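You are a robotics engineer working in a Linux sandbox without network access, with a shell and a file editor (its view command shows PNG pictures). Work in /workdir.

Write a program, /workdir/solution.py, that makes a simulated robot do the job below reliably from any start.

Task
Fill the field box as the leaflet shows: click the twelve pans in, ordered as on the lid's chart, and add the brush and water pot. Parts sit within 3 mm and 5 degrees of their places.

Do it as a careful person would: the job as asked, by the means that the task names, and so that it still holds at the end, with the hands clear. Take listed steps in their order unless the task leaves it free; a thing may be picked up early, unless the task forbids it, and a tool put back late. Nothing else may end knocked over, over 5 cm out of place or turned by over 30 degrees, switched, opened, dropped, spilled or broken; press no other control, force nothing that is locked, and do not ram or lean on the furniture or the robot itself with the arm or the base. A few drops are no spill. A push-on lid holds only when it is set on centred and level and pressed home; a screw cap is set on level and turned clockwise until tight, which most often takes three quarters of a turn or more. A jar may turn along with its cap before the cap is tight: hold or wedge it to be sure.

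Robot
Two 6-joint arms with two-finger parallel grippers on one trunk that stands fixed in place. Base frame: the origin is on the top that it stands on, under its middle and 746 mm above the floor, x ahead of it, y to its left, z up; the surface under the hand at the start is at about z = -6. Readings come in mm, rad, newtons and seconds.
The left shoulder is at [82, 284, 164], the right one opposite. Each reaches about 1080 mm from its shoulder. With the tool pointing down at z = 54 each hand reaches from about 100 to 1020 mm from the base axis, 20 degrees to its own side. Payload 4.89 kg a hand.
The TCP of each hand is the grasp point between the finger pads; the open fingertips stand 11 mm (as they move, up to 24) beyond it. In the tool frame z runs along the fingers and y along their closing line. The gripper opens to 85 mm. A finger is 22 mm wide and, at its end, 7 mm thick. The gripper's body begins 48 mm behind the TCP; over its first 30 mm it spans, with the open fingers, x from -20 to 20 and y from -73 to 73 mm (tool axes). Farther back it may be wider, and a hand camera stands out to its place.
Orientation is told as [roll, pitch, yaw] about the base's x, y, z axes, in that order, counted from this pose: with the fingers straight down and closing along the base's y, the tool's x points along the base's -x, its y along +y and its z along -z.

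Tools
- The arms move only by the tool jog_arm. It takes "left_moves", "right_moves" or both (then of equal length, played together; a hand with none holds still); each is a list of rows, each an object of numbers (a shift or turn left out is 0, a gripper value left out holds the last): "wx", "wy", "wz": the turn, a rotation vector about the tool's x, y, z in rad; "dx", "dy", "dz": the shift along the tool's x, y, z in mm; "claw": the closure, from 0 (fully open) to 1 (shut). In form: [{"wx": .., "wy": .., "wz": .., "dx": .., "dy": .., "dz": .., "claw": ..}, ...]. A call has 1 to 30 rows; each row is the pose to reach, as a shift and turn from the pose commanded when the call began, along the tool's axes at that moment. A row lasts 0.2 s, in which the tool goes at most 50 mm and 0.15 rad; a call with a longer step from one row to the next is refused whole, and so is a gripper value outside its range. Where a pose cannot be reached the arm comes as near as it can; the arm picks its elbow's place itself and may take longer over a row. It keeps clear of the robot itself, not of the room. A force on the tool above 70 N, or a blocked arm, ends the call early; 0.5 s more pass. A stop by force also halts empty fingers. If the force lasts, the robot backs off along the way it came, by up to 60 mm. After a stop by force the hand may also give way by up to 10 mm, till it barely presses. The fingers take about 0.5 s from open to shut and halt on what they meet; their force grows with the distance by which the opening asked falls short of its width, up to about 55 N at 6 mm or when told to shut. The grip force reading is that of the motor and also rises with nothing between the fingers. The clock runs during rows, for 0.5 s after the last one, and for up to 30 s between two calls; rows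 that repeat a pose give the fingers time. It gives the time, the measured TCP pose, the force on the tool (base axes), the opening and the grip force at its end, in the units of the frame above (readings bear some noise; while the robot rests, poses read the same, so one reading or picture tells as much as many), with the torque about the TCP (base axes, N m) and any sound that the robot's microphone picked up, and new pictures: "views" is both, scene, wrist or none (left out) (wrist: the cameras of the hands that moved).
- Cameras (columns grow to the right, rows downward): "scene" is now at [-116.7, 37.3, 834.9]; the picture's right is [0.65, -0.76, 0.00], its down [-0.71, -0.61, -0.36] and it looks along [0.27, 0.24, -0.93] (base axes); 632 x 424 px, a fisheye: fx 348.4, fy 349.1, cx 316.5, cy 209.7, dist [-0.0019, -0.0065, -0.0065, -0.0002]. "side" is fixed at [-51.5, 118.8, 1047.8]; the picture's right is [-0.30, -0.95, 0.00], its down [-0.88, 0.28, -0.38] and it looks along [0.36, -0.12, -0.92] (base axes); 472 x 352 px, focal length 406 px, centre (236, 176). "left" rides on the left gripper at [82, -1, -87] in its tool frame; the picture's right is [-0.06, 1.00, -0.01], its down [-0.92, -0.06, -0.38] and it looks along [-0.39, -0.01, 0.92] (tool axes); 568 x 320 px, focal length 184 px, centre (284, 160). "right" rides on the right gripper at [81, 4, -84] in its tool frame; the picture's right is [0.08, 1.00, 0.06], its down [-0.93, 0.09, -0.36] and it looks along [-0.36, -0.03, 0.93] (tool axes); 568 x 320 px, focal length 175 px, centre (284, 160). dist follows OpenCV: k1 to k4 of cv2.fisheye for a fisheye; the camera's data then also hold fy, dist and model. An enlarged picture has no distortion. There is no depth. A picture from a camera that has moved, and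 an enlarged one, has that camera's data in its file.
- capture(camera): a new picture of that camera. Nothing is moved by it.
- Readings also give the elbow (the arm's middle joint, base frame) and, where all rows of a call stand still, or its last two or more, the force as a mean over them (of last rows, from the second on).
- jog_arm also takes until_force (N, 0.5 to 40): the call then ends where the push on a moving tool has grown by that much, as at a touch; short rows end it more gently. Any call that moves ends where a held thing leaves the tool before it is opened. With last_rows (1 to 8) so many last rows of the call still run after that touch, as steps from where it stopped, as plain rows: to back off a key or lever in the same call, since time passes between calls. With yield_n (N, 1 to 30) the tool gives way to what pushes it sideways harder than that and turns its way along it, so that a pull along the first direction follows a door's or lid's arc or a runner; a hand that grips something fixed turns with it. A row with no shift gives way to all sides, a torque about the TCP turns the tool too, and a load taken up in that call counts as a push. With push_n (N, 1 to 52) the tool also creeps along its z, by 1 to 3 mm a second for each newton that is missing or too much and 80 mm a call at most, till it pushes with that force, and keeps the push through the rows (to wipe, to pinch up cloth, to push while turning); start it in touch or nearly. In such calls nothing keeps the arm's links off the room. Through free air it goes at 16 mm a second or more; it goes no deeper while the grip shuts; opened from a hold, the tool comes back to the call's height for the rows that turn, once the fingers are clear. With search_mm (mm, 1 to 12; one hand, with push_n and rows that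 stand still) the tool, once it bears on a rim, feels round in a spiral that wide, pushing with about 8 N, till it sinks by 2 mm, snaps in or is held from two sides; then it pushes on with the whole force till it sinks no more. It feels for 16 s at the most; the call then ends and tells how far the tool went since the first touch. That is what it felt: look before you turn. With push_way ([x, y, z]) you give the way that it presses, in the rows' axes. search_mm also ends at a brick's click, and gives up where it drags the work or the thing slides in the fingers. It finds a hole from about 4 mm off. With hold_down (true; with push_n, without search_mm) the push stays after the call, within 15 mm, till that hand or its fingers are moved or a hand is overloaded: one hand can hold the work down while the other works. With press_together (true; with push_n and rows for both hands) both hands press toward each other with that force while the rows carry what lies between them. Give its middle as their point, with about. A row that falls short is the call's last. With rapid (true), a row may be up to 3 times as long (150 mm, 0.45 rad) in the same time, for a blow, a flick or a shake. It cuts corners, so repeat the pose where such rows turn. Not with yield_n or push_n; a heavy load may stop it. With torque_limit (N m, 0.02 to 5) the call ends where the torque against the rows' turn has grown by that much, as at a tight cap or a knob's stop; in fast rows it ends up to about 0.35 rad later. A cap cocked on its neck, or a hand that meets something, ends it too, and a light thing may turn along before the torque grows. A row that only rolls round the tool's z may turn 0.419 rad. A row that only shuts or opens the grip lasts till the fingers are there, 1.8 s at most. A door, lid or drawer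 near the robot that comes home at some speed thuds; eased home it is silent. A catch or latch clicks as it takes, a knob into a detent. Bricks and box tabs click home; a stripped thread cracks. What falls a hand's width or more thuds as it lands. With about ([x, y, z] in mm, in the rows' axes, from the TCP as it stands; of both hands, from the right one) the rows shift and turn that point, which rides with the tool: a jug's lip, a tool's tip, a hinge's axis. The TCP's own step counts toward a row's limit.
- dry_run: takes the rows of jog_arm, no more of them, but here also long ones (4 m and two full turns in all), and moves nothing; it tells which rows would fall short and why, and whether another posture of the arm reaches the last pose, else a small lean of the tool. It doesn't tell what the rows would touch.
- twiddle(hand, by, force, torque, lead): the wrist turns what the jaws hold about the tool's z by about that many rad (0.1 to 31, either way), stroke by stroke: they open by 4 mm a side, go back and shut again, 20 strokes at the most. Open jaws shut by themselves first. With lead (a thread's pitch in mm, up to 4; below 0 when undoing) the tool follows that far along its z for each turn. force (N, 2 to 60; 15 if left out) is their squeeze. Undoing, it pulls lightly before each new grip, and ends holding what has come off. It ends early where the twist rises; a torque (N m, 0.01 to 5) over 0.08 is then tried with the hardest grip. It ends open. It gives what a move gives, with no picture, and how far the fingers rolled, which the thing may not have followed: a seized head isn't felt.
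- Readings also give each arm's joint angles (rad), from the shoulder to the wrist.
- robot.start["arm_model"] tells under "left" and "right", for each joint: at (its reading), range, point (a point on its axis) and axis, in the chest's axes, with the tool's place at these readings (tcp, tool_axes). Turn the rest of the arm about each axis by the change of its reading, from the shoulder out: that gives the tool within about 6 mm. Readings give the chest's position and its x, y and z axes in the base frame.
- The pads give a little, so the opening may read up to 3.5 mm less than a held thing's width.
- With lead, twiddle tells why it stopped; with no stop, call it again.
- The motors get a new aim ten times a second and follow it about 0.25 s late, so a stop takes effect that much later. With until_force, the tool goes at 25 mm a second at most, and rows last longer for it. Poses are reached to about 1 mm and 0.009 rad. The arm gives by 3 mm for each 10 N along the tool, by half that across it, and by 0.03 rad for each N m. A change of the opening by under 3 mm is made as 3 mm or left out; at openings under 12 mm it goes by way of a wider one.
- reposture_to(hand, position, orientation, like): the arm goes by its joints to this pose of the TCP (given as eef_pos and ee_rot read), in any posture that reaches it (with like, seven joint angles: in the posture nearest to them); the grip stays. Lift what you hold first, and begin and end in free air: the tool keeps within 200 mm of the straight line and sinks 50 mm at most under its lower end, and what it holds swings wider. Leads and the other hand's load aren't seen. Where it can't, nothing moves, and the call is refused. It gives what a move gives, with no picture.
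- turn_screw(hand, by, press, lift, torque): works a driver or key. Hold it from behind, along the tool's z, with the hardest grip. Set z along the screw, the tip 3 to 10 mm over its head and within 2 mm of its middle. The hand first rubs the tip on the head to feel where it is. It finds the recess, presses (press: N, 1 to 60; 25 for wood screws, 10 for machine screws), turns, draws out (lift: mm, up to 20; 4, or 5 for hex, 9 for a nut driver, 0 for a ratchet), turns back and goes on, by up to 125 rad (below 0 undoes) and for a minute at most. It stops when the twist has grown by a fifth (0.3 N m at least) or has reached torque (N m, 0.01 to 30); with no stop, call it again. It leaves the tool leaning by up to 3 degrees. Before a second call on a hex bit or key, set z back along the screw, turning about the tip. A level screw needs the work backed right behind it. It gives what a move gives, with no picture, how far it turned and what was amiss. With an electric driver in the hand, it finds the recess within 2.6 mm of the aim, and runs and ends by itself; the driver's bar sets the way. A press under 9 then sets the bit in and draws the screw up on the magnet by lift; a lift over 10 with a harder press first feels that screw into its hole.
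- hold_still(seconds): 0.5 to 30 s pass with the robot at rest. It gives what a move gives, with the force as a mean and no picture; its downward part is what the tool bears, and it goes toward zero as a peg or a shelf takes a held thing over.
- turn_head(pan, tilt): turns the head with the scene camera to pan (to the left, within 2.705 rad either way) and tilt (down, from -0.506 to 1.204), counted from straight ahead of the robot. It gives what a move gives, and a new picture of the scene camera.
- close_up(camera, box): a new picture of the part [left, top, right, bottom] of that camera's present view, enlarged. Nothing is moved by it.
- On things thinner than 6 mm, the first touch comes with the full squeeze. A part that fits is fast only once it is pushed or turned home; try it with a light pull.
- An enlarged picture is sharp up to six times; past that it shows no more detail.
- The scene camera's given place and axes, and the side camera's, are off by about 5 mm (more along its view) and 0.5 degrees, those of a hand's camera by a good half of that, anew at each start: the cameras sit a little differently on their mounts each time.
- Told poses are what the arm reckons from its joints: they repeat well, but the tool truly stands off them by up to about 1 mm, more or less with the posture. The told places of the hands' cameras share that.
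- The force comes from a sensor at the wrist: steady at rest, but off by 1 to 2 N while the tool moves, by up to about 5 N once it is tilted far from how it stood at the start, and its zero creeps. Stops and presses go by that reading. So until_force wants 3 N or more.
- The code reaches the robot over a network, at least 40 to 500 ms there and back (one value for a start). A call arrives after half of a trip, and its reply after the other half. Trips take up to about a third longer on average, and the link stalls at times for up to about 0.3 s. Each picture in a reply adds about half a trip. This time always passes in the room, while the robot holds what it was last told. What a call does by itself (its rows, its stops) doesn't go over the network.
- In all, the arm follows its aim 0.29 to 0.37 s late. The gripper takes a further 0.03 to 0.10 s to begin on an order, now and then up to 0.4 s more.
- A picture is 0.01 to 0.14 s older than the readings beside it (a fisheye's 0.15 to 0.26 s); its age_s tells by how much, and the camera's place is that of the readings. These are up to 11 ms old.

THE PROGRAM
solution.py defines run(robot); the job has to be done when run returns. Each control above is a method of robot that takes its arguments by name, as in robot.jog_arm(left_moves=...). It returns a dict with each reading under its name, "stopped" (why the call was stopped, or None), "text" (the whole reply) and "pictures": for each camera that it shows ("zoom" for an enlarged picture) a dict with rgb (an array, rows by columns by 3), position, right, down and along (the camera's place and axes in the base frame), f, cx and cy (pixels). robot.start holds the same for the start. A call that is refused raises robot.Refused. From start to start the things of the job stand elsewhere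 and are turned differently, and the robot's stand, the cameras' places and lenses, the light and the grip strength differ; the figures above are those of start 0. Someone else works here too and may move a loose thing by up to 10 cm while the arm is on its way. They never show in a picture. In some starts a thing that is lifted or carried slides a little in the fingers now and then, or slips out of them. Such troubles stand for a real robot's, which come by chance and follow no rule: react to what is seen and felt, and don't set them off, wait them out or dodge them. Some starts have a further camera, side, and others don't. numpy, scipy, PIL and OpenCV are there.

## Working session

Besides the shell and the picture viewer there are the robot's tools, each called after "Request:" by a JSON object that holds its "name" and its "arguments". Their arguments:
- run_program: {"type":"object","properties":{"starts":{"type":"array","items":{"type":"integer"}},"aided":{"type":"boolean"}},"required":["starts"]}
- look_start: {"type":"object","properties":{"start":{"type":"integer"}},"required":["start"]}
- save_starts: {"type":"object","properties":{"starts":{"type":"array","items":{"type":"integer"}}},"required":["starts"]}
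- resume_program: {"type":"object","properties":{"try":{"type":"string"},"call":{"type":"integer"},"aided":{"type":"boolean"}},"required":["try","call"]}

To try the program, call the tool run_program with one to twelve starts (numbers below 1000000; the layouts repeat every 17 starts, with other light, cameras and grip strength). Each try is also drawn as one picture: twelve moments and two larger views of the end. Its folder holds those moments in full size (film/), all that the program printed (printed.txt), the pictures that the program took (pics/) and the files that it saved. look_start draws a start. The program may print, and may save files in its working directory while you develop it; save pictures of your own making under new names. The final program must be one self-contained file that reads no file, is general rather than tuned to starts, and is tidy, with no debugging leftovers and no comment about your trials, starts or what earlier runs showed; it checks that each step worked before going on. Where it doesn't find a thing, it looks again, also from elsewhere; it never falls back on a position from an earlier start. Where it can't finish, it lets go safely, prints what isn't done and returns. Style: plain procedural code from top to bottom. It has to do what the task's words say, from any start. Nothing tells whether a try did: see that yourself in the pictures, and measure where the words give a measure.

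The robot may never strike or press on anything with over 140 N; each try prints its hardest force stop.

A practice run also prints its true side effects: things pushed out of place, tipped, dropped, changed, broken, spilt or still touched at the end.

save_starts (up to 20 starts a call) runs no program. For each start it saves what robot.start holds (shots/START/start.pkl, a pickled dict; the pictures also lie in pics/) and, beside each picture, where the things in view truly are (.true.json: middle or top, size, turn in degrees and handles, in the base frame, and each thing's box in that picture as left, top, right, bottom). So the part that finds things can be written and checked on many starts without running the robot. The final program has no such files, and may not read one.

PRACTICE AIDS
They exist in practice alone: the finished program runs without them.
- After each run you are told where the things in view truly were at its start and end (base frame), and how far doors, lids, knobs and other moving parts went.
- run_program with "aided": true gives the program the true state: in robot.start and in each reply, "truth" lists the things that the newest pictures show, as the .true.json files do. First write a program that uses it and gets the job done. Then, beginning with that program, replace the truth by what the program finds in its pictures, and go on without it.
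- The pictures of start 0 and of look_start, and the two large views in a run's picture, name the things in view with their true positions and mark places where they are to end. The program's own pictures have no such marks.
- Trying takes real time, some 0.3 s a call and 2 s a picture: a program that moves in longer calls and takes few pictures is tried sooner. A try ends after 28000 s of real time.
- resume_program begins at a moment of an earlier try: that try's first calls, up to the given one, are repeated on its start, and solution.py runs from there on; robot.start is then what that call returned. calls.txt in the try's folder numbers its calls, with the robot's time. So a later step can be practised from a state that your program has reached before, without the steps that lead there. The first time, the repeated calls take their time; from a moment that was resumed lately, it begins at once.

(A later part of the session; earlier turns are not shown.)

```bash
cd /workdir/dev; cat src/c_fit.py src/c_tumbled.py src/d_way.py
```

```text
def rectangle(half_x, half_y, count, corner):
    """Points along a rectangle's sides, and the outward direction at each."""
    along, one = np.linspace(-1, 1, count), np.ones(count)
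    points = [np.c_[along * (half_x - corner), one * half_y, 0 * one],
              np.c_[one * half_x, along * (half_y - corner), 0 * one]]
    normals = np.repeat([[0, 1, 0], [1, 0, 0], [0, -1, 0], [-1, 0, 0]], count, axis=0)
    return np.vstack(points + [-side for side in points]), normals


def first_steps(colours, level, least):
    """Where the level first rises clearly along each row of colours."""
    complete = np.isfinite(colours).all((1, 2))
    colours = np.nan_to_num(colours)
    rows = np.arange(len(colours))
    rise = level(colours[:, 14:-6]) - level(colours[:, 6:-14])
    clear = rise > np.maximum(least, 0.5 * rise.max(1, keepdims=True))
    first = clear.argmax(1) + 10
    near = first[:, None] + np.arange(-4, 11)
    change = colours[rows, first + 5] - colours[rows, first - 4]
    slope = (np.gradient(colours, axis=1)[rows[:, None], near] * change[:, None]).sum(-1)
    weights = np.maximum(slope, 0) ** 3 + 1e-9
    return (weights * near).sum(1) / weights.sum(1), complete & clear.any(1)


def fit_outline(views, image_of, outline, level, least, guess, slack, reaches, within=0.35):
    """Fits a flat outline to the edges in the views; slack tells how far each value may be off its guess.

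    Gives the values and, for each view, which points of the outline lie on an edge.
    """
    points, normals = outline
    values, slack = np.array(guess, float), np.array(slack, float)
    for reach in reaches:
        edges = []
        for view in views:
            at = image_of(values, view, points)
            across = (image_of(values, view, points + np.cross([0, 0, 1], normals)) - at) @ [[0, 1], [-1, 0]]
            across /= ((image_of(values, view, points + normals) - at) * across).sum(1, keepdims=True) + 1e-9
            step = np.clip(np.median(np.linalg.norm(across, axis=1)) / 4, 0.1, 0.25)
            offsets = np.arange(-reach - 10 * step, reach + 10.5 * step, step)
            lines = image_of(values, view, points[:, None] + offsets[:, None] * normals[:, None])
            index, found = first_steps(sample(cv2.GaussianBlur(view.rgb, (0, 0), 0.7), lines), level, least)
            edges.append((image_of(values, view, points + (offsets[0] + step * index)[:, None] * normals), across, found))
        found = np.concatenate([edge[2] for edge in edges])

        def misses(values):
            return np.concatenate([((image_of(values, view, points) - pixels) * across).sum(1)
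                                   for view, (pixels, across, _) in zip(views, edges)])

        for tolerance in np.geomspace(reach, 1.5 * step, 7):
            miss = misses(values)
            slopes = np.array([misses(values + nudge) - miss for nudge in np.diag(slack) * 1e-4]) * 1e4
            weights = 10 * found / (1 + (miss / tolerance) ** 2) ** 2
            pull = slopes @ (weights * miss) + (values - guess) / (slack + 1e-12)
            values -= slack * np.linalg.solve((slopes * weights) @ slopes.T + np.eye(len(slack)), pull)
    return values, (found & (abs(misses(values)) < max(within, 3 * step))).reshape(len(views), -1)


def without_lines(view, point, width):
    """The view with those dark lines wiped out that are, at the point's distance, thinner than the width."""
    size = int(width * view.f / np.linalg.norm(view.origin - point) / 2) * 2 + 1
    return SimpleNamespace(**dict(vars(view), rgb=cv2.morphologyEx(view.rgb, cv2.MORPH_CLOSE, np.ones((size, size)))))


def fit_box(views, guess, slack):
    """Fits the steel plate. The values are x, y, z, yaw and size, then a correction of the camera."""
    points, normals = rectangle(83, 57.85, 40, 4)
    eye = (views[0].origin - guess[:3]) @ turn_z(guess[3]) / guess[4]
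    open_to_view = ((eye - points) * normals).sum(1) < 0.03 * eye[2]
    points, normals = points[open_to_view], normals[open_to_view]
    values, hits = fit_outline([without_lines(view, guess[:3], 3.3) for view in views],
                               lambda v, view, p: project(corrected(view, v[5:]), in_box(v, p)),
                               (points, normals), lambda rgb: -whiteness(rgb), 0.3,
                               np.r_[guess, np.zeros(6)][:11], np.r_[slack, np.zeros(6)][:11], (5, 3, 1.5))
    sides = np.c_[normals[:, 0] != 0, normals[:, 1] > 0, normals[:, 1] < 0]
    return values, (hits @ sides.astype(int)).min()


def fit_pan(views, guess, slack, s):
    """Fits the edge of the paint, into which the white rim blurs a little; gives the pose and how well it was seen."""
    half = s * np.array([8.4, 13.9, 1])
    pixel = np.linalg.norm(views[0].origin - guess[:3]) / views[0].f
    values, hits = fit_outline(views, lambda v, view, p: project(view, placed(v, p * (1 - v[6] / half))),
                               rectangle(*half[:2], 16, 2), whiteness, 0.1, np.r_[guess, 0.3 * pixel],
                               np.r_[slack, 0.3 * pixel], (3, 1.5, 1))
    return values[:6], hits.mean()


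def fit_brush(views, guess, slack, s):
    """Fits the red handle, which its sheen makes look thinner; gives the brush's pose and how well it was seen."""
    def image_of(values, view, points):
        axis = placed(values, [1, 0, 0]) - values[:3]
        side = np.cross(view.origin - values[:3], axis)
        side /= np.linalg.norm(side)
        if (view.origin - values[:3]) @ axis < -HANDLE_HALF * s:
            points = np.where(points[..., :1] < 0, points * [1, 1, -1], points)
        points = points * (1 - (values[6] + values[7] * points[..., :1] / HANDLE_HALF) * [0, 1, 0])
        return project(view, values[:3] + s * points @ [axis, side, np.cross(axis, side)])

    sides = [[x, side * HANDLE_RADIUS, 0] for side in (1, -1) for x in np.linspace(-50, 52, 20)]
    ends = [[end * HANDLE_HALF, y, z] for end, z in ((-1, 3.5), (1, HANDLE_RADIUS)) for y in np.linspace(-1.5, 1.5, 6)]
    normals = np.repeat([[0, 1, 0], [0, -1, 0], [-1, 0, 0], [1, 0, 0]], [20, 20, 6, 6], axis=0)
    values, hits = fit_outline(views, image_of, (np.array(sides + ends), normals),
                               lambda rgb: -np.minimum(redness(rgb), 0.8), 0.15,
                               np.r_[guess, 0.05, 0], np.r_[slack, 0.15, 0.1], (5, 3, 2), 0.7)
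    return values[:6], min(hits[:, :40].mean(), 3 * hits[:, 40:].mean())


def fit_pot(views, guess, slack, s):
    """Fits the rim, height by height; gives the pot's pose and how well it was seen."""
    found = [(guess[:3], 0, 0)]
    for height in np.arange(-slack[2], slack[2] + 0.1, 0.7):
        plans = [plan_of([view], guess[:3] + [0, 0, height], (36, 36), 0.4) for view in views]
        found += spot_pots(plans, s)
    point, _, score = max(found, key=lambda peak: peak[2])
    return level_pose(point, guess[5]), score


FITS = {'pan': fit_pan, 'brush': fit_brush, 'pot': fit_pot}


def patch(view, pose, half_x, half_y):
    x, y = np.meshgrid(np.linspace(-half_x, half_x, 40), np.linspace(-half_y, half_y, 40))
    return np.nan_to_num(sample(view.rgb, project(view, placed(pose, np.stack([x, y, 0 * x], -1))))).reshape(-1, 3)


def best_view(views, point):
    def inset(view):
        pixel = project(view, point)
        return min(*pixel, *(view.rgb.shape[1::-1] - pixel))
    return max(views, key=inset)


def read_chart(views, box):
    """The colours of the twelve swatches as shares of the paper's white, and that white."""
    colours, whites = [], []
    for row, column in SEATS:
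        pose = level_pose(in_box(box, [(column - 2.5) * 25.8, 130.5 + 26.5 * row, 0]), box[3])
        view = best_view(views, pose[:3])
        colours.append(np.median(patch(view, pose, 7, 13), 0))
        whites.append(np.percentile(patch(view, pose, 14.5 * box[4], 21 * box[4]), 85, 0) + 1)
    return (np.divide(colours, whites) - 0.08) / 0.92, np.median(whites, 0)


def colour_gaps(job, view, pose):
    """How unlike each swatch the paint of this pan is."""
    swatches, white = job.chart[view.camera]
    if view.camera in SIDE:
        rim = sample(view.rgb, project(view, placed(pose, job.box[4] * rectangle(8.95, 14.45, 16, 2)[0]))[None])[0]
        white = white * ((np.median(np.nan_to_num(rim), 0) + 1) / white).max()
    colour = np.median(patch(view, pose, 6, 11), 0) / white
    return np.linalg.norm(np.geomspace(1 / 1.3, 1.3, 9)[:, None, None] * colour - swatches, axis=2).min(0)


def find_pans(views, centre, half, s):
    slack = [5, 5, 6 if views[0].camera in SIDE else 1, 0, 0, 0.2]
    fits = [fit_pan([best_view(views, point)], level_pose(point, yaw), slack, s)
            for point, yaw, _ in spot_pans(plan_of(views, centre + [0, 0, 14], half, 1.0), s)]
    return [pose for pose, share in fits if share > 0.8]


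def find_brushes(views, centre, half, s):
    """The bristles are at that end of the handle which goes on in yellow and then brown."""
    poses = []
    for point, yaw, _ in spot_brush(plan_of(views, centre + [0, 0, 9], half, 1.5), s):
        x, y = np.meshgrid(np.arange(-130, 131.0) * s, [-10, -2, 0, 2, 10])
        points = placed(level_pose(point, yaw), np.stack([x, y, 0 * x], -1))
        strips = np.ma.masked_invalid([sample(view.rgb, project(view, points)) for view in views])
        strip = strips.mean(0).filled(50)
        line = strip[1:4].mean(0)
        middle = 100 + np.convolve(redness(line), np.ones(113), 'same')[100:161].argmax()
        yellow = np.log((line[:, 1] + 8) / (line[:, 2] + 8))
        odd = abs(np.log((line + 8) / (strip[[0, 4]] + 8))).sum(-1).min(0)
        ends = [yellow[middle + end * 65] + odd[middle + end * np.arange(60, 88)].mean() for end in (1, -1)]
        poses.append(level_pose(points[2, middle], yaw + np.pi * np.argmax(ends)))
    return poses


def find_pots(views, centre, half, s):
    plan = plan_of(views, centre + [0, 0, 37 * s], half, 1.0)
    return [level_pose(point, 0) for point, _, score in spot_pots([plan], s) if score > 0.62]


FINDS = {'pan': find_pans, 'brush': find_brushes, 'pot': find_pots}


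def changed_points(plan, earlier):
    """Where two plans differ by more than a slight shift or another exposure would explain."""
    now, then = np.log(plan.rgb + 25), np.log(earlier.rgb + 25)
    then += np.median(now - then, (0, 1))
    change = np.max([np.maximum(one - cv2.dilate(other, None), cv2.erode(other, None) - one)
                     for one, other in ((now, then), (then, now))], (0, 3))
    return plan.points[::2, ::2][cv2.blur(np.clip(change, 0, 0.3), (8, 8))[::2, ::2] > 0.07]


def edge_map(view, point, blur):
    """The view's edges: their direction as a doubled angle, faint and strong ones alike, and their strength."""
    scale = view.f / np.linalg.norm(view.origin - point)
    image = cv2.GaussianBlur(np.log(view.rgb + 25), (0, 0), max(0.5 * scale, 0.7))
    slope = (cv2.Sobel(image, -1, 1, 0) + 1j * cv2.Sobel(image, -1, 0, 1)) * scale / 8
    edge = (slope ** 2).sum(-1)
    nearby = cv2.dilate(abs(edge), np.ones((int(scale) * 2 + 3,) * 2))
    layers = np.dstack([edge.real, edge.imag, abs(edge)]) / (nearby[..., None] + [0.0003, 0.0003, 0.01])
    return cv2.GaussianBlur(layers * np.hypot(1, 2 * blur), (0, 0), blur * scale).astype(np.float32)


def block_scores(view, edges, middles, turns, half):
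    """How well each block shows in the view: with edges along its own, and none on its faces."""
    grid = np.array(list(product((-1, -0.6, 0, 0.6, 1), (-1, -0.76, -0.38, 0, 0.38, 0.76, 1), (-1, -0.35, 0.35, 1))))
    rims, faces = (grid[(abs(grid) == 1).sum(1) == count] for count in (2, 1))
    along = 1.0 * (abs(rims) < 1)
    eye = (view.origin - middles)[:, None] @ turns
    eye /= np.linalg.norm(eye, axis=-1, keepdims=True)
    points = np.vstack([rims * half, faces * half, np.eye(3), np.zeros(3)])
    pixels = project(view, middles[:, None] + points @ turns.swapaxes(1, 2))
    values = np.nan_to_num(sample(edges, pixels))
    way = along @ (pixels[:, -4:-1] - pixels[:, -1:]) @ [1, 1j]
    on_rims = -(values[:, :len(rims), :2] @ [1, 1j] * way.conj() / way).real
    rim_weights = np.clip((np.trunc(rims) * eye).max(-1) / 0.2 - 0.3, 0, 1) * np.sqrt(1 - eye[:, 0] ** 2 @ along.T)
    face_weights = np.maximum(eye[:, 0] @ np.trunc(faces).T - 0.25, 0)
    return (on_rims * rim_weights).sum(1) / 25 - np.average(values[:, len(rims):-4, 2], 1, face_weights)


def fit_blocks(views, seeds, floor, s):
    """Finds blocks of a pan's size, turned any way, by climbing from the seeds; gives middles, axes and scores."""
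    half = s * np.array([9.2, 14.7, 4.9])
    random = np.random.default_rng(0)
    middles = np.repeat(seeds, 100, 0) + random.normal(0, 1, (len(seeds) * 100, 3))
    lying = random.choice([[0, 0], [0, 90], [90, 0]], len(middles), p=[0.5, 0.4, 0.1])
    turns = (Rotation.from_euler('xyz', random.normal(0, [0.25, 0.25, 9], middles.shape)).as_matrix()
             @ Rotation.from_euler('xy', lying, degrees=True).as_matrix())

    def rate(middles, turns):
        seen = np.mean([block_scores(view, edges, middles, turns, half) for view, edges in zip(views, maps)], 0)
        foot = middles[:, 2] - abs(turns[:, 2]) @ half - floor
        return seen - 0.1 * np.sort(abs(turns[:, 2]))[:, 1] - np.maximum(0.003 * foot, -0.03 * (foot + 1))

    for blur, keep, rounds in ((1.5, 1500, 0), (1.2, 600, 25), (0.6, 300, 40), (0.3, 300, 60)):
        maps = [edge_map(view, seeds.mean(0), blur) for view in views]
        scores = np.concatenate([rate(middles[i:i + 3000], turns[i:i + 3000]) for i in range(0, len(middles), 3000)])
        for _ in range(rounds):
            steps = random.normal(0, blur, (len(middles), 6)) * random.uniform(0.2, 1.5, (len(middles), 1))
            shifted, turned = middles + steps[:, :3], Rotation.from_rotvec(steps[:, 3:] / 8).as_matrix() @ turns
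            new = rate(shifted, turned)
            better = new > scores
            middles[better], turns[better], scores[better] = shifted[better], turned[better], new[better]
        order = np.argsort(-scores)
        cells = np.c_[middles[order, :2] / 8, 1.4 * abs(turns[order]).reshape(-1, 9)].round()
        order = order[np.sort(np.unique(cells, axis=0, return_index=True)[1])][:keep]
        middles, turns, scores = middles[order], turns[order], scores[order]
    return middles, turns, scores


def as_tumbled(middle, turn, yaw, s):
    """The block as a thing. Of the two ways in which its x may point, it takes the one nearer to the yaw."""
    up = abs(turn[2]).argmax()
    kind, across = (('flank', 2), ('end', 2), ('back', 0))[up]
    z = turn[:, up] * np.sign(turn[2, up])
    x = turn[:, across] * np.sign(turn[:, across] @ turn_z(yaw)[:, 0])
    angles = Rotation.from_matrix(np.c_[x, np.cross(z, x), z]).as_euler('xyz')
    return SimpleNamespace(kind=kind, pose=np.r_[middle + z * s * SHAPES[kind].height / 2, angles], rims=NOWHERE)


def place_of(job, part):
    return level_pose(in_box(job.box, part.place), job.box[3])


def over_box(job, points):
    x, y, _ = ((points - job.box[:3]) @ turn_z(job.box[3]) / job.box[4]).T
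    return (abs(x) < 87) & (abs(y - 64) < 126)


def outline_of(job, kind, pose):
    (back, front), width = SHAPES[kind].ends, SHAPES[kind].width
    points = circle(front) if kind == 'pot' else rectangle((front - back) / 2, width / 2, 16, 0)[0]
    return placed(pose, job.box[4] * (points + [(front + back) / 2, 0, 0]))


def obstacles(job, but=None):
    """Points on the tops of all things known to be on the table."""
    frame, rails = rectangle(85, 60, 40, 0)[0], rectangle(11.8, 17.3, 6, 0)[0]
    box = [frame + [0, 0, 14], frame * 1.045 + [0, 0, 14], frame + [0, 128, 6], circle(23.5) + [114.7, 0, 8]]
    box += [rails + [*part.place[:2], 3] for part in job.parts if part.kind == 'pan']
    box += [[x, y, 13] for x in CRADLES for y in (-8, 0, 8)]
    return np.vstack([job.leaflet, in_box(job.box, np.vstack(box))]
                     + [outline_of(job, thing.kind, thing.pose) for thing in job.things if thing is not but]
                     + [outline_of(job, part.kind, place_of(job, part)) for part in job.parts if part.done])


def from_arms(job, points):
    """The distance from the nearer arm's foot."""
    return np.min([np.linalg.norm((points - shoulder)[..., :2], axis=-1) for shoulder in job.shoulder.values()], 0)


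def heading(job, hand, wrist):
    x, y = wrist[:2] - job.shoulder[hand][:2]
    return np.arctan2(y, x) + SIDE[hand] * np.arcsin(min(WRIST_ASIDE / np.hypot(x, y), 0.95))


def unwound(job, hand, pose):
    """The same pose, its yaw counted so that the last joint stays within its range."""
    return near_yaw(pose, heading(job, hand, placed(pose, [0, 0, HAND_LENGTH])))


def arm_balls(job, hand, pose):
    """Middles and radii of balls round the camera, the gripper, the wrist's joints and the elbow."""
    camera, gripper, flange, wrist = placed(pose, [[-85, 0, 100], [10, 0, 100], [0, 0, 170], [0, 0, HAND_LENGTH]])
    across = turn_z(heading(job, hand, wrist))[:, 1]
    ahead = np.cross(across, wrist - flange)
    middle = wrist - WRIST_BACK * ahead / np.linalg.norm(ahead)
    outer = middle + SIDE[hand] * WRIST_ASIDE * across
    reach = outer - job.shoulder[hand]
    length = np.linalg.norm(reach)
    bend = np.arccos(min((UPPER_ARM ** 2 + length ** 2 - FOREARM ** 2) / (2 * UPPER_ARM * length), 1))
    elbow = job.shoulder[hand] + Rotation.from_rotvec(-bend * across).apply(reach) * UPPER_ARM / length
    return np.array([camera, gripper, flange, wrist, middle, outer, elbow]), np.array([30, 60, 50, 60, 60, 60, 65])


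def arm_gap(job, hand, pose, points):
    """The least distance of the arm from the points, from the table and from its ends, where a wall may stand."""
    balls, radii = arm_balls(job, hand, pose)
    gaps = [cdist(balls, points).min(1), balls[:, 2] - job.table - TRAY_RIM]
    gaps += [(point - balls) @ outward + 10 for point, outward in job.ends.values()]
    return (gaps - radii).min()


def finger_gap(pose, opening, points):
    x, y, z = ((points - pose[:3]) @ tool_axes(pose)).T
    blocks = ((11, opening / 2 + 7, fingertip(opening)), (14, opening / 2 + 22, fingertip(opening) - 16))
    return min(np.max([abs(x) - half_x, abs(y) - half_y, z - end], 0).min() for half_x, half_y, end in blocks)


def ways_to(job, hand, goal):
    """Ways to the goal, the best first: straight, or along the free lane between the robot and the leaflet."""
    start = job.pose[hand]
    high = max(start[2], goal[2])
    ways = [[np.r_[start[:2], high, start[3:]], np.r_[goal[:2], high, goal[3:]], goal]]
    for near, far in ((280, 360), (350, 400)):
        entry, leave = (np.r_[np.clip(pose[:2], [near, -300], [far, 300]), pose[2:]] for pose in (start, goal))
        ways.append([entry, leave, goal])
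    if apart(start, goal) > 150:
        ways.append(ways.pop(0))

    def lack(way):
        least = min(arm_gap(job, hand, pose, job.leaflet) for pose in split_way(start, way, 30, 0.2))
        return round(max(10 - least, 0) / 10)
    return sorted(ways, key=lack)


def travel(job, hand, goal, opening=None, onward=()):
    """Takes the hand to the goal, provided that it can go on from there through the poses onward."""
    park(job, 'left' if hand == 'right' else 'right')
    goal = unwound(job, hand, goal)
    beyond = [unwound(job, hand, pose) for pose in onward]
    for way in ways_to(job, hand, goal):
        if in_reach(job, hand, way + beyond):
            job.busy = hand
            job.trail += [job.pose[hand]] + way[:-1]
            return move(job, hand, way, opening)
    return False


def rest_pose(hand):
    return level_pose([470, SIDE[hand] * 280, 450], 0)


def park(job, hand):
    """Takes the hand high up, out of the way of the other hand and of the head's view; if need be, the way it came."""
    while job.busy == hand:
        ways = ways_to(job, hand, rest_pose(hand))
        if any(in_reach(job, hand, way) and move(job, hand, way) for way in ways) or not job.trail:
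            job.busy, job.trail = None, []
        else:
            move(job, hand, [job.trail.pop()])


def shift(job, hand, goal, opening=None, **how):
    """A short straight move."""
    return move(job, hand, [near_yaw(goal, job.pose[hand][5])], opening, **how)


def lower(job, hand, goal, step):
    """Goes down toward the goal till something is touched; gives the height that is left."""
    shift(job, hand, goal, step=step, until_force=4)
    return job.pose[hand][2] - goal[2]
```

```bash
cd /workdir/dev; cat src/e_find.py
```

```text
def tiles(job):
    return [np.array([x, y, job.table]) for x in (150, 470) for y in (450, 150, -150, -450)]


def head_views(job):
    for hand in SIDE:
        park(job, hand)
    return [look(job, 'scene', square(tile, 180)) for tile in tiles(job)]


def overviews(job):
    """Gives views of the table, each set with the stretch that it covers: from the head, then from the hands."""
    views = head_views(job)
    map_room(job, views)
    yield views, np.array([310, 0, job.table]), (330, 620)
    for x, y in product((190, 440), (330, 110, -110, -330)):
        hand = 'left' if y > 0 else 'right'
        tile, stand = np.array([x, y, job.table]), np.array([340, 0.75 * y, job.table + 330])
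        if travel(job, hand, level_pose(stand, SIDE[hand] * (2.4 if x < 340 else 0.7)), WIDE):
            yield [look(job, hand, square(tile, 170))], tile, (200, 200)


def map_room(job, views):
    """Notes the leaflet, the table's ends and the clear stretches of its top."""
    for point, angle, _ in spot_leaflet(views, job.table):
        slope = [[190 * up, y, 265 * up] for up in np.linspace(0, 1, 23) for y in range(-210, 211, 15)]
        job.leaflet = placed(level_pose(point, angle), slope)
    for side in SIDE.values():
        for point, angle, _ in spot_table_edge(views, job.table, side):
            job.ends[side] = point, side * turn_z(angle)[:, 1]
    plan = plan_of(views, np.array([300, 0, job.table]), (220, 460), 3.0)
    contrast = cv2.morphologyEx(np.log(plan.rgb + 25), cv2.MORPH_GRADIENT, np.ones((2, 2), np.uint8)).max(-1)
    job.clutter = plan.points[contrast > 0.12]


def forget(job, thing):
    job.things = [other for other in job.things if other is not thing]


def on_table(job, view, point):
    """Rules out what is printed on the leaflet and what lies beyond the table's ends."""
    return (cdist(np.linspace(point, view.origin, 100), job.leaflet).min() > 12
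            and all((end - point) @ outward > 0 for end, outward in job.ends.values()))


def is_in_place(job, thing):
    return any(part.done and part.kind == thing.kind and apart(thing.pose, place_of(job, part)) < 9
               and (part.kind != 'pan' or thing.gaps[part.seat] < thing.gaps.min() + 0.15) for part in job.parts)


def doubts_on(job, thing):
    """How often a close look or a grip found no such thing there."""
    return sum(apart(thing.pose, other.pose) < 15 and (other.kind == thing.kind or {other.kind, thing.kind} < {*ROLLED})
               for other in job.doubts)


def notice(job, views, centre, half, kinds):
    """Adds the loose things in the views to those that are known, and gives them."""
    seen = []
    for kind in kinds:
        for pose in FINDS[kind](views, centre, half, job.box[4]):
            view = best_view(views, pose[:3])
            thing = SimpleNamespace(kind=kind, pose=pose, gaps=colour_gaps(job, view, pose), rims=NOWHERE)
            if (on_table(job, view, pose[:3]) and not is_in_place(job, thing) and doubts_on(job, thing) < 3
                    and all(apart(pose, other.pose) > 12 for other in seen)):
                seen.append(thing)
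    job.things = seen + [old for old in job.things
                         if all(old.kind != new.kind or apart(old.pose, new.pose) > 20 for new in seen)]
    return seen


def tumbled_pans(job, views, seeds, yaw):
    """The blocks round the seeds that are none of the known pans, each with its score, the best first."""
    s = job.box[4]
    known = [thing.pose for thing in job.things if thing.kind != 'brush']
    known += [place_of(job, part) for part in job.parts if part.done]
    known = np.vstack([NOWHERE] + [placed(pose, [0, 0, -5]) for pose in known])
    floor = job.table + 4 * over_box(job, seeds).all()
    return [(as_tumbled(middle, turn, yaw, s), score) for middle, turn, score in zip(*fit_blocks(views, seeds, floor, s))
            if cdist([middle], known).min() > 8 and cdist([middle[:2]], seeds[:, :2]).min() < 5]


def from_slips(job, thing):
    return min((apart(thing.pose, slip) for slip in job.slips), default=np.inf)


def notice_tumbled(job, views):
    """Looks for a tumbled pan where the head's views have changed, and adds it to the known things."""
    found = []
    for view, earlier, tile in zip(views, job.earlier.views, tiles(job)):
        seeds = changed_points(*(plan_of([one], tile + [0, 0, 14], (175, 165), 1.5) for one in (view, earlier)))
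        seeds = seeds[(from_arms(job, seeds) > 160) & (abs(seeds[:, 1]) < 480)]
        if len(seeds):
            found += [pair for pair in tumbled_pans(job, [view], seeds, 0) if on_table(job, view, pair[0].pose[:3])]

    def merit(thing, score):
        return score - 0.1 * doubts_on(job, thing) - np.clip(from_slips(job, thing) - 80, 0, 200) / 2000
    best = max(found, key=lambda pair: merit(*pair), default=None)
    if best and merit(*best) > 0.25:
        job.things.append(best[0])


def match(job, part):
    """The known thing that belongs in this place. The pans are shared out among all the empty seats at once.

    The empty ring can look like the pot, so what is seen there comes last.
    """
    things = [thing for thing in job.things if thing.kind == part.kind]
    if part.kind != 'pan' or not things:
        return min(things, key=lambda thing: apart(thing.pose, place_of(job, part)) < 30, default=None)
    empty = [other.seat for other in job.parts if other.kind == 'pan' and not other.done]
    gaps = np.array([thing.gaps[empty] for thing in things])
    for row, column in zip(*linear_sum_assignment(np.minimum(gaps, 0.5) ** 2)):
        if empty[column] == part.seat and gaps[row, column] < 0.4:
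            return things[row]
    return None


def wanted(job, part):
    """The known thing that belongs in this place, or else a tumbled pan, which may turn out to."""
    return match(job, part) or next((thing for thing in job.things if thing.kind in ROLLED and part.kind == 'pan'), None)


def search(job, part):
    """Looks round till the part is found. A pan must be plainly of the right colour, or all the others be found too."""
    def found():
        thing = wanted(job, part)
        return thing and (thing.kind != 'pan' or thing.gaps[part.seat] < min(np.sort(thing.gaps)[1] - 0.1, 0.15)
                          or all(match(job, other) for other in job.parts if other.kind == 'pan' and not other.done))

    for may_have_tumbled in (job.slips and len(job.doubts) < 5, True):
        for views, centre, half in [] if found() else overviews(job):
            from_head = views[0].camera == 'scene'
            if from_head:
                follow_box(job, views)
            notice(job, views, centre, half, UPRIGHT)
            if from_head and may_have_tumbled and part.kind == 'pan' and not wanted(job, part):
                notice_tumbled(job, views)
            if found():
                break
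    if not wanted(job, part):
        raise RuntimeError(f'the {part.name} is nowhere to be seen')
    return wanted(job, part)


def follow_box(job, views, reach=130, scales=None):
    """Takes up the box's new pose if the views show that it was moved; tells whether they show it."""
    angles = job.box[3] + np.radians(np.arange(-44, 45, 2))
    spot = spot_box(views, job.box[:3], (reach + 200, reach + 200), angles, scales or job.box[4:])
    if spot:
        job.box = np.r_[spot[0], spot[1], spot[3]]
    return spot is not None


def sight_box(job, hand, facing, height, opening=None):
    """Goes over the box and measures it, following it if it was moved; gives the view of it, or None."""
    gauged = hand in job.gauge
    slack = [9, 9, 0.3, 0.1, 0] if gauged else [9, 9, 0, 0.1, 0.05]
    if gauged:
        job.box[[2, 4]] = job.gauge[hand]
    for _ in range(4):
        middle = level_pose(job.box[:3], job.box[3] + facing)
        camera_back = job.box[4] * (83 - 25 * abs(np.sin(facing))) - 10
        stand = chained(middle, level_pose([job.lens[hand].origin[0] - camera_back, 0, height], 0))
        if not travel(job, hand, stand, opening):
            return None
        view = look(job, hand, in_box(job.box, rectangle(103, 78, 2, 0)[0]))
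        values, hits = fit_box([view], job.box, slack)
        if (hits < 18 or not gauged) and follow_box(job, [view], 0, None if gauged else SIZES):
            values, hits = fit_box([view], job.box, slack)
        if hits >= (10 if gauged else 20) and apart(values, middle) < 12:
            job.box = np.r_[values[:2], job.box[2], values[3:5]]
            return view
        if travel(job, hand, raised(stand, 230 - height)):
            follow_box(job, [look(job, hand, square(job.box[:3], 300))])
    return None


def calibrate(job, hand):
    """Finds how the hand's camera sits, from three views of the box and a touch on its plate, and reads the chart.

    Fails if the box is moved meanwhile.
    """
    views, boxes = [], []
    for facing, height in ((np.pi / 2, 230), (0, 100), (np.pi, 100)):
        views.append(sight_box(job, hand, facing, height, WIDE))
        boxes.append(job.box)
        if not views[-1]:
            return False
    box = (boxes[1] + boxes[2]) / 2
    guess = np.r_[box, (box - boxes[1])[:3] @ views[1].axes, 0, 0, 0]
    values, hits = fit_box(views, guess, [9, 9, 9, 0.1, 0.05, 4, 4, 4, 0.01, 0.01, 0.01])
    box, fix = values[:5], values[5:]
    if hits < 20 or np.linalg.norm(fix[:3]) > 15 or not SIZES[0] < box[4] < SIZES[-1]:
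        return False
    chart = look(job, hand, in_box(box, rectangle(85, 60, 2, 0)[0] + [0, 130, 0]))
    job.chart[hand] = read_chart([corrected(chart, fix)], box)
    plate = raised(level_pose(in_box(box, [-12, 0, -1]), box[3] + np.pi), fingertip(0))
    shift(job, hand, raised(plate, 35), 0)
    error = lower(job, hand, raised(plate, -15), 1.2) - 15
    shift(job, hand, raised(plate, HOVER), settle=0)
    if abs(error) > 12 or not sight_box(job, hand, np.pi, 100, WIDE) or apart(job.box, boxes[2]) > 2:
        return False
    job.box = box + [0, 0, error, 0, 0]
    job.fix[hand] = fix + np.r_[error * views[0].axes[2], 0, 0, 0]
    job.gauge[hand] = job.box[[2, 4]]
    job.table = job.box[2] - 6 * job.box[4]
    return True


def find_box(job):
    for views, centre, half in overviews(job):
        spot = spot_box(views, centre, half, np.radians(np.arange(-180, 180, 3)), SIZES[1:-1])
        if spot:
            job.box = np.r_[spot[0], spot[1], spot[3]]
            return True
    return False


def set_up(job):
    """Clears the view, finds the box, brings the three cameras into agreement on it and takes stock."""
    for hand in sorted(SIDE, key=lambda hand: -SIDE[hand] * job.pose[hand][1]):
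        move(job, hand, [np.r_[job.pose[hand][:2], 350, job.pose[hand][3:]]], WIDE, settle=0)
    for hand in sorted(SIDE, key=lambda hand: SIDE[hand] * job.pose[hand][1]):
        move(job, hand, [rest_pose(hand)])
    job.lens['scene'] = as_view(job.robot.turn_head(pan=0, tilt=1.15)['pictures']['scene'])
    for _ in range(4):
        if find_box(job) and all(hand in job.fix or calibrate(job, hand) for hand in SIDE):
            break
    else:
        raise RuntimeError('the box could not be found and measured')
    views = head_views(job)
    spot = spot_box(views, job.box[:3], (220, 220), job.box[3:4], job.box[4:])
    if spot and apart(spot[0], job.box) < 30:
        job.fix['scene'] = np.r_[(job.box[:3] - spot[0]) @ views[0].axes, 0, 0, 0]
        views = [corrected(view, job.fix['scene']) for view in views]
    map_room(job, views)
    follow_box(job, views)
    job.chart['scene'] = read_chart(views, job.box)
    notice(job, views, np.array([310, 0, job.table]), (330, 620), UPRIGHT)
    job.earlier = SimpleNamespace(views=views, box=job.box)
```

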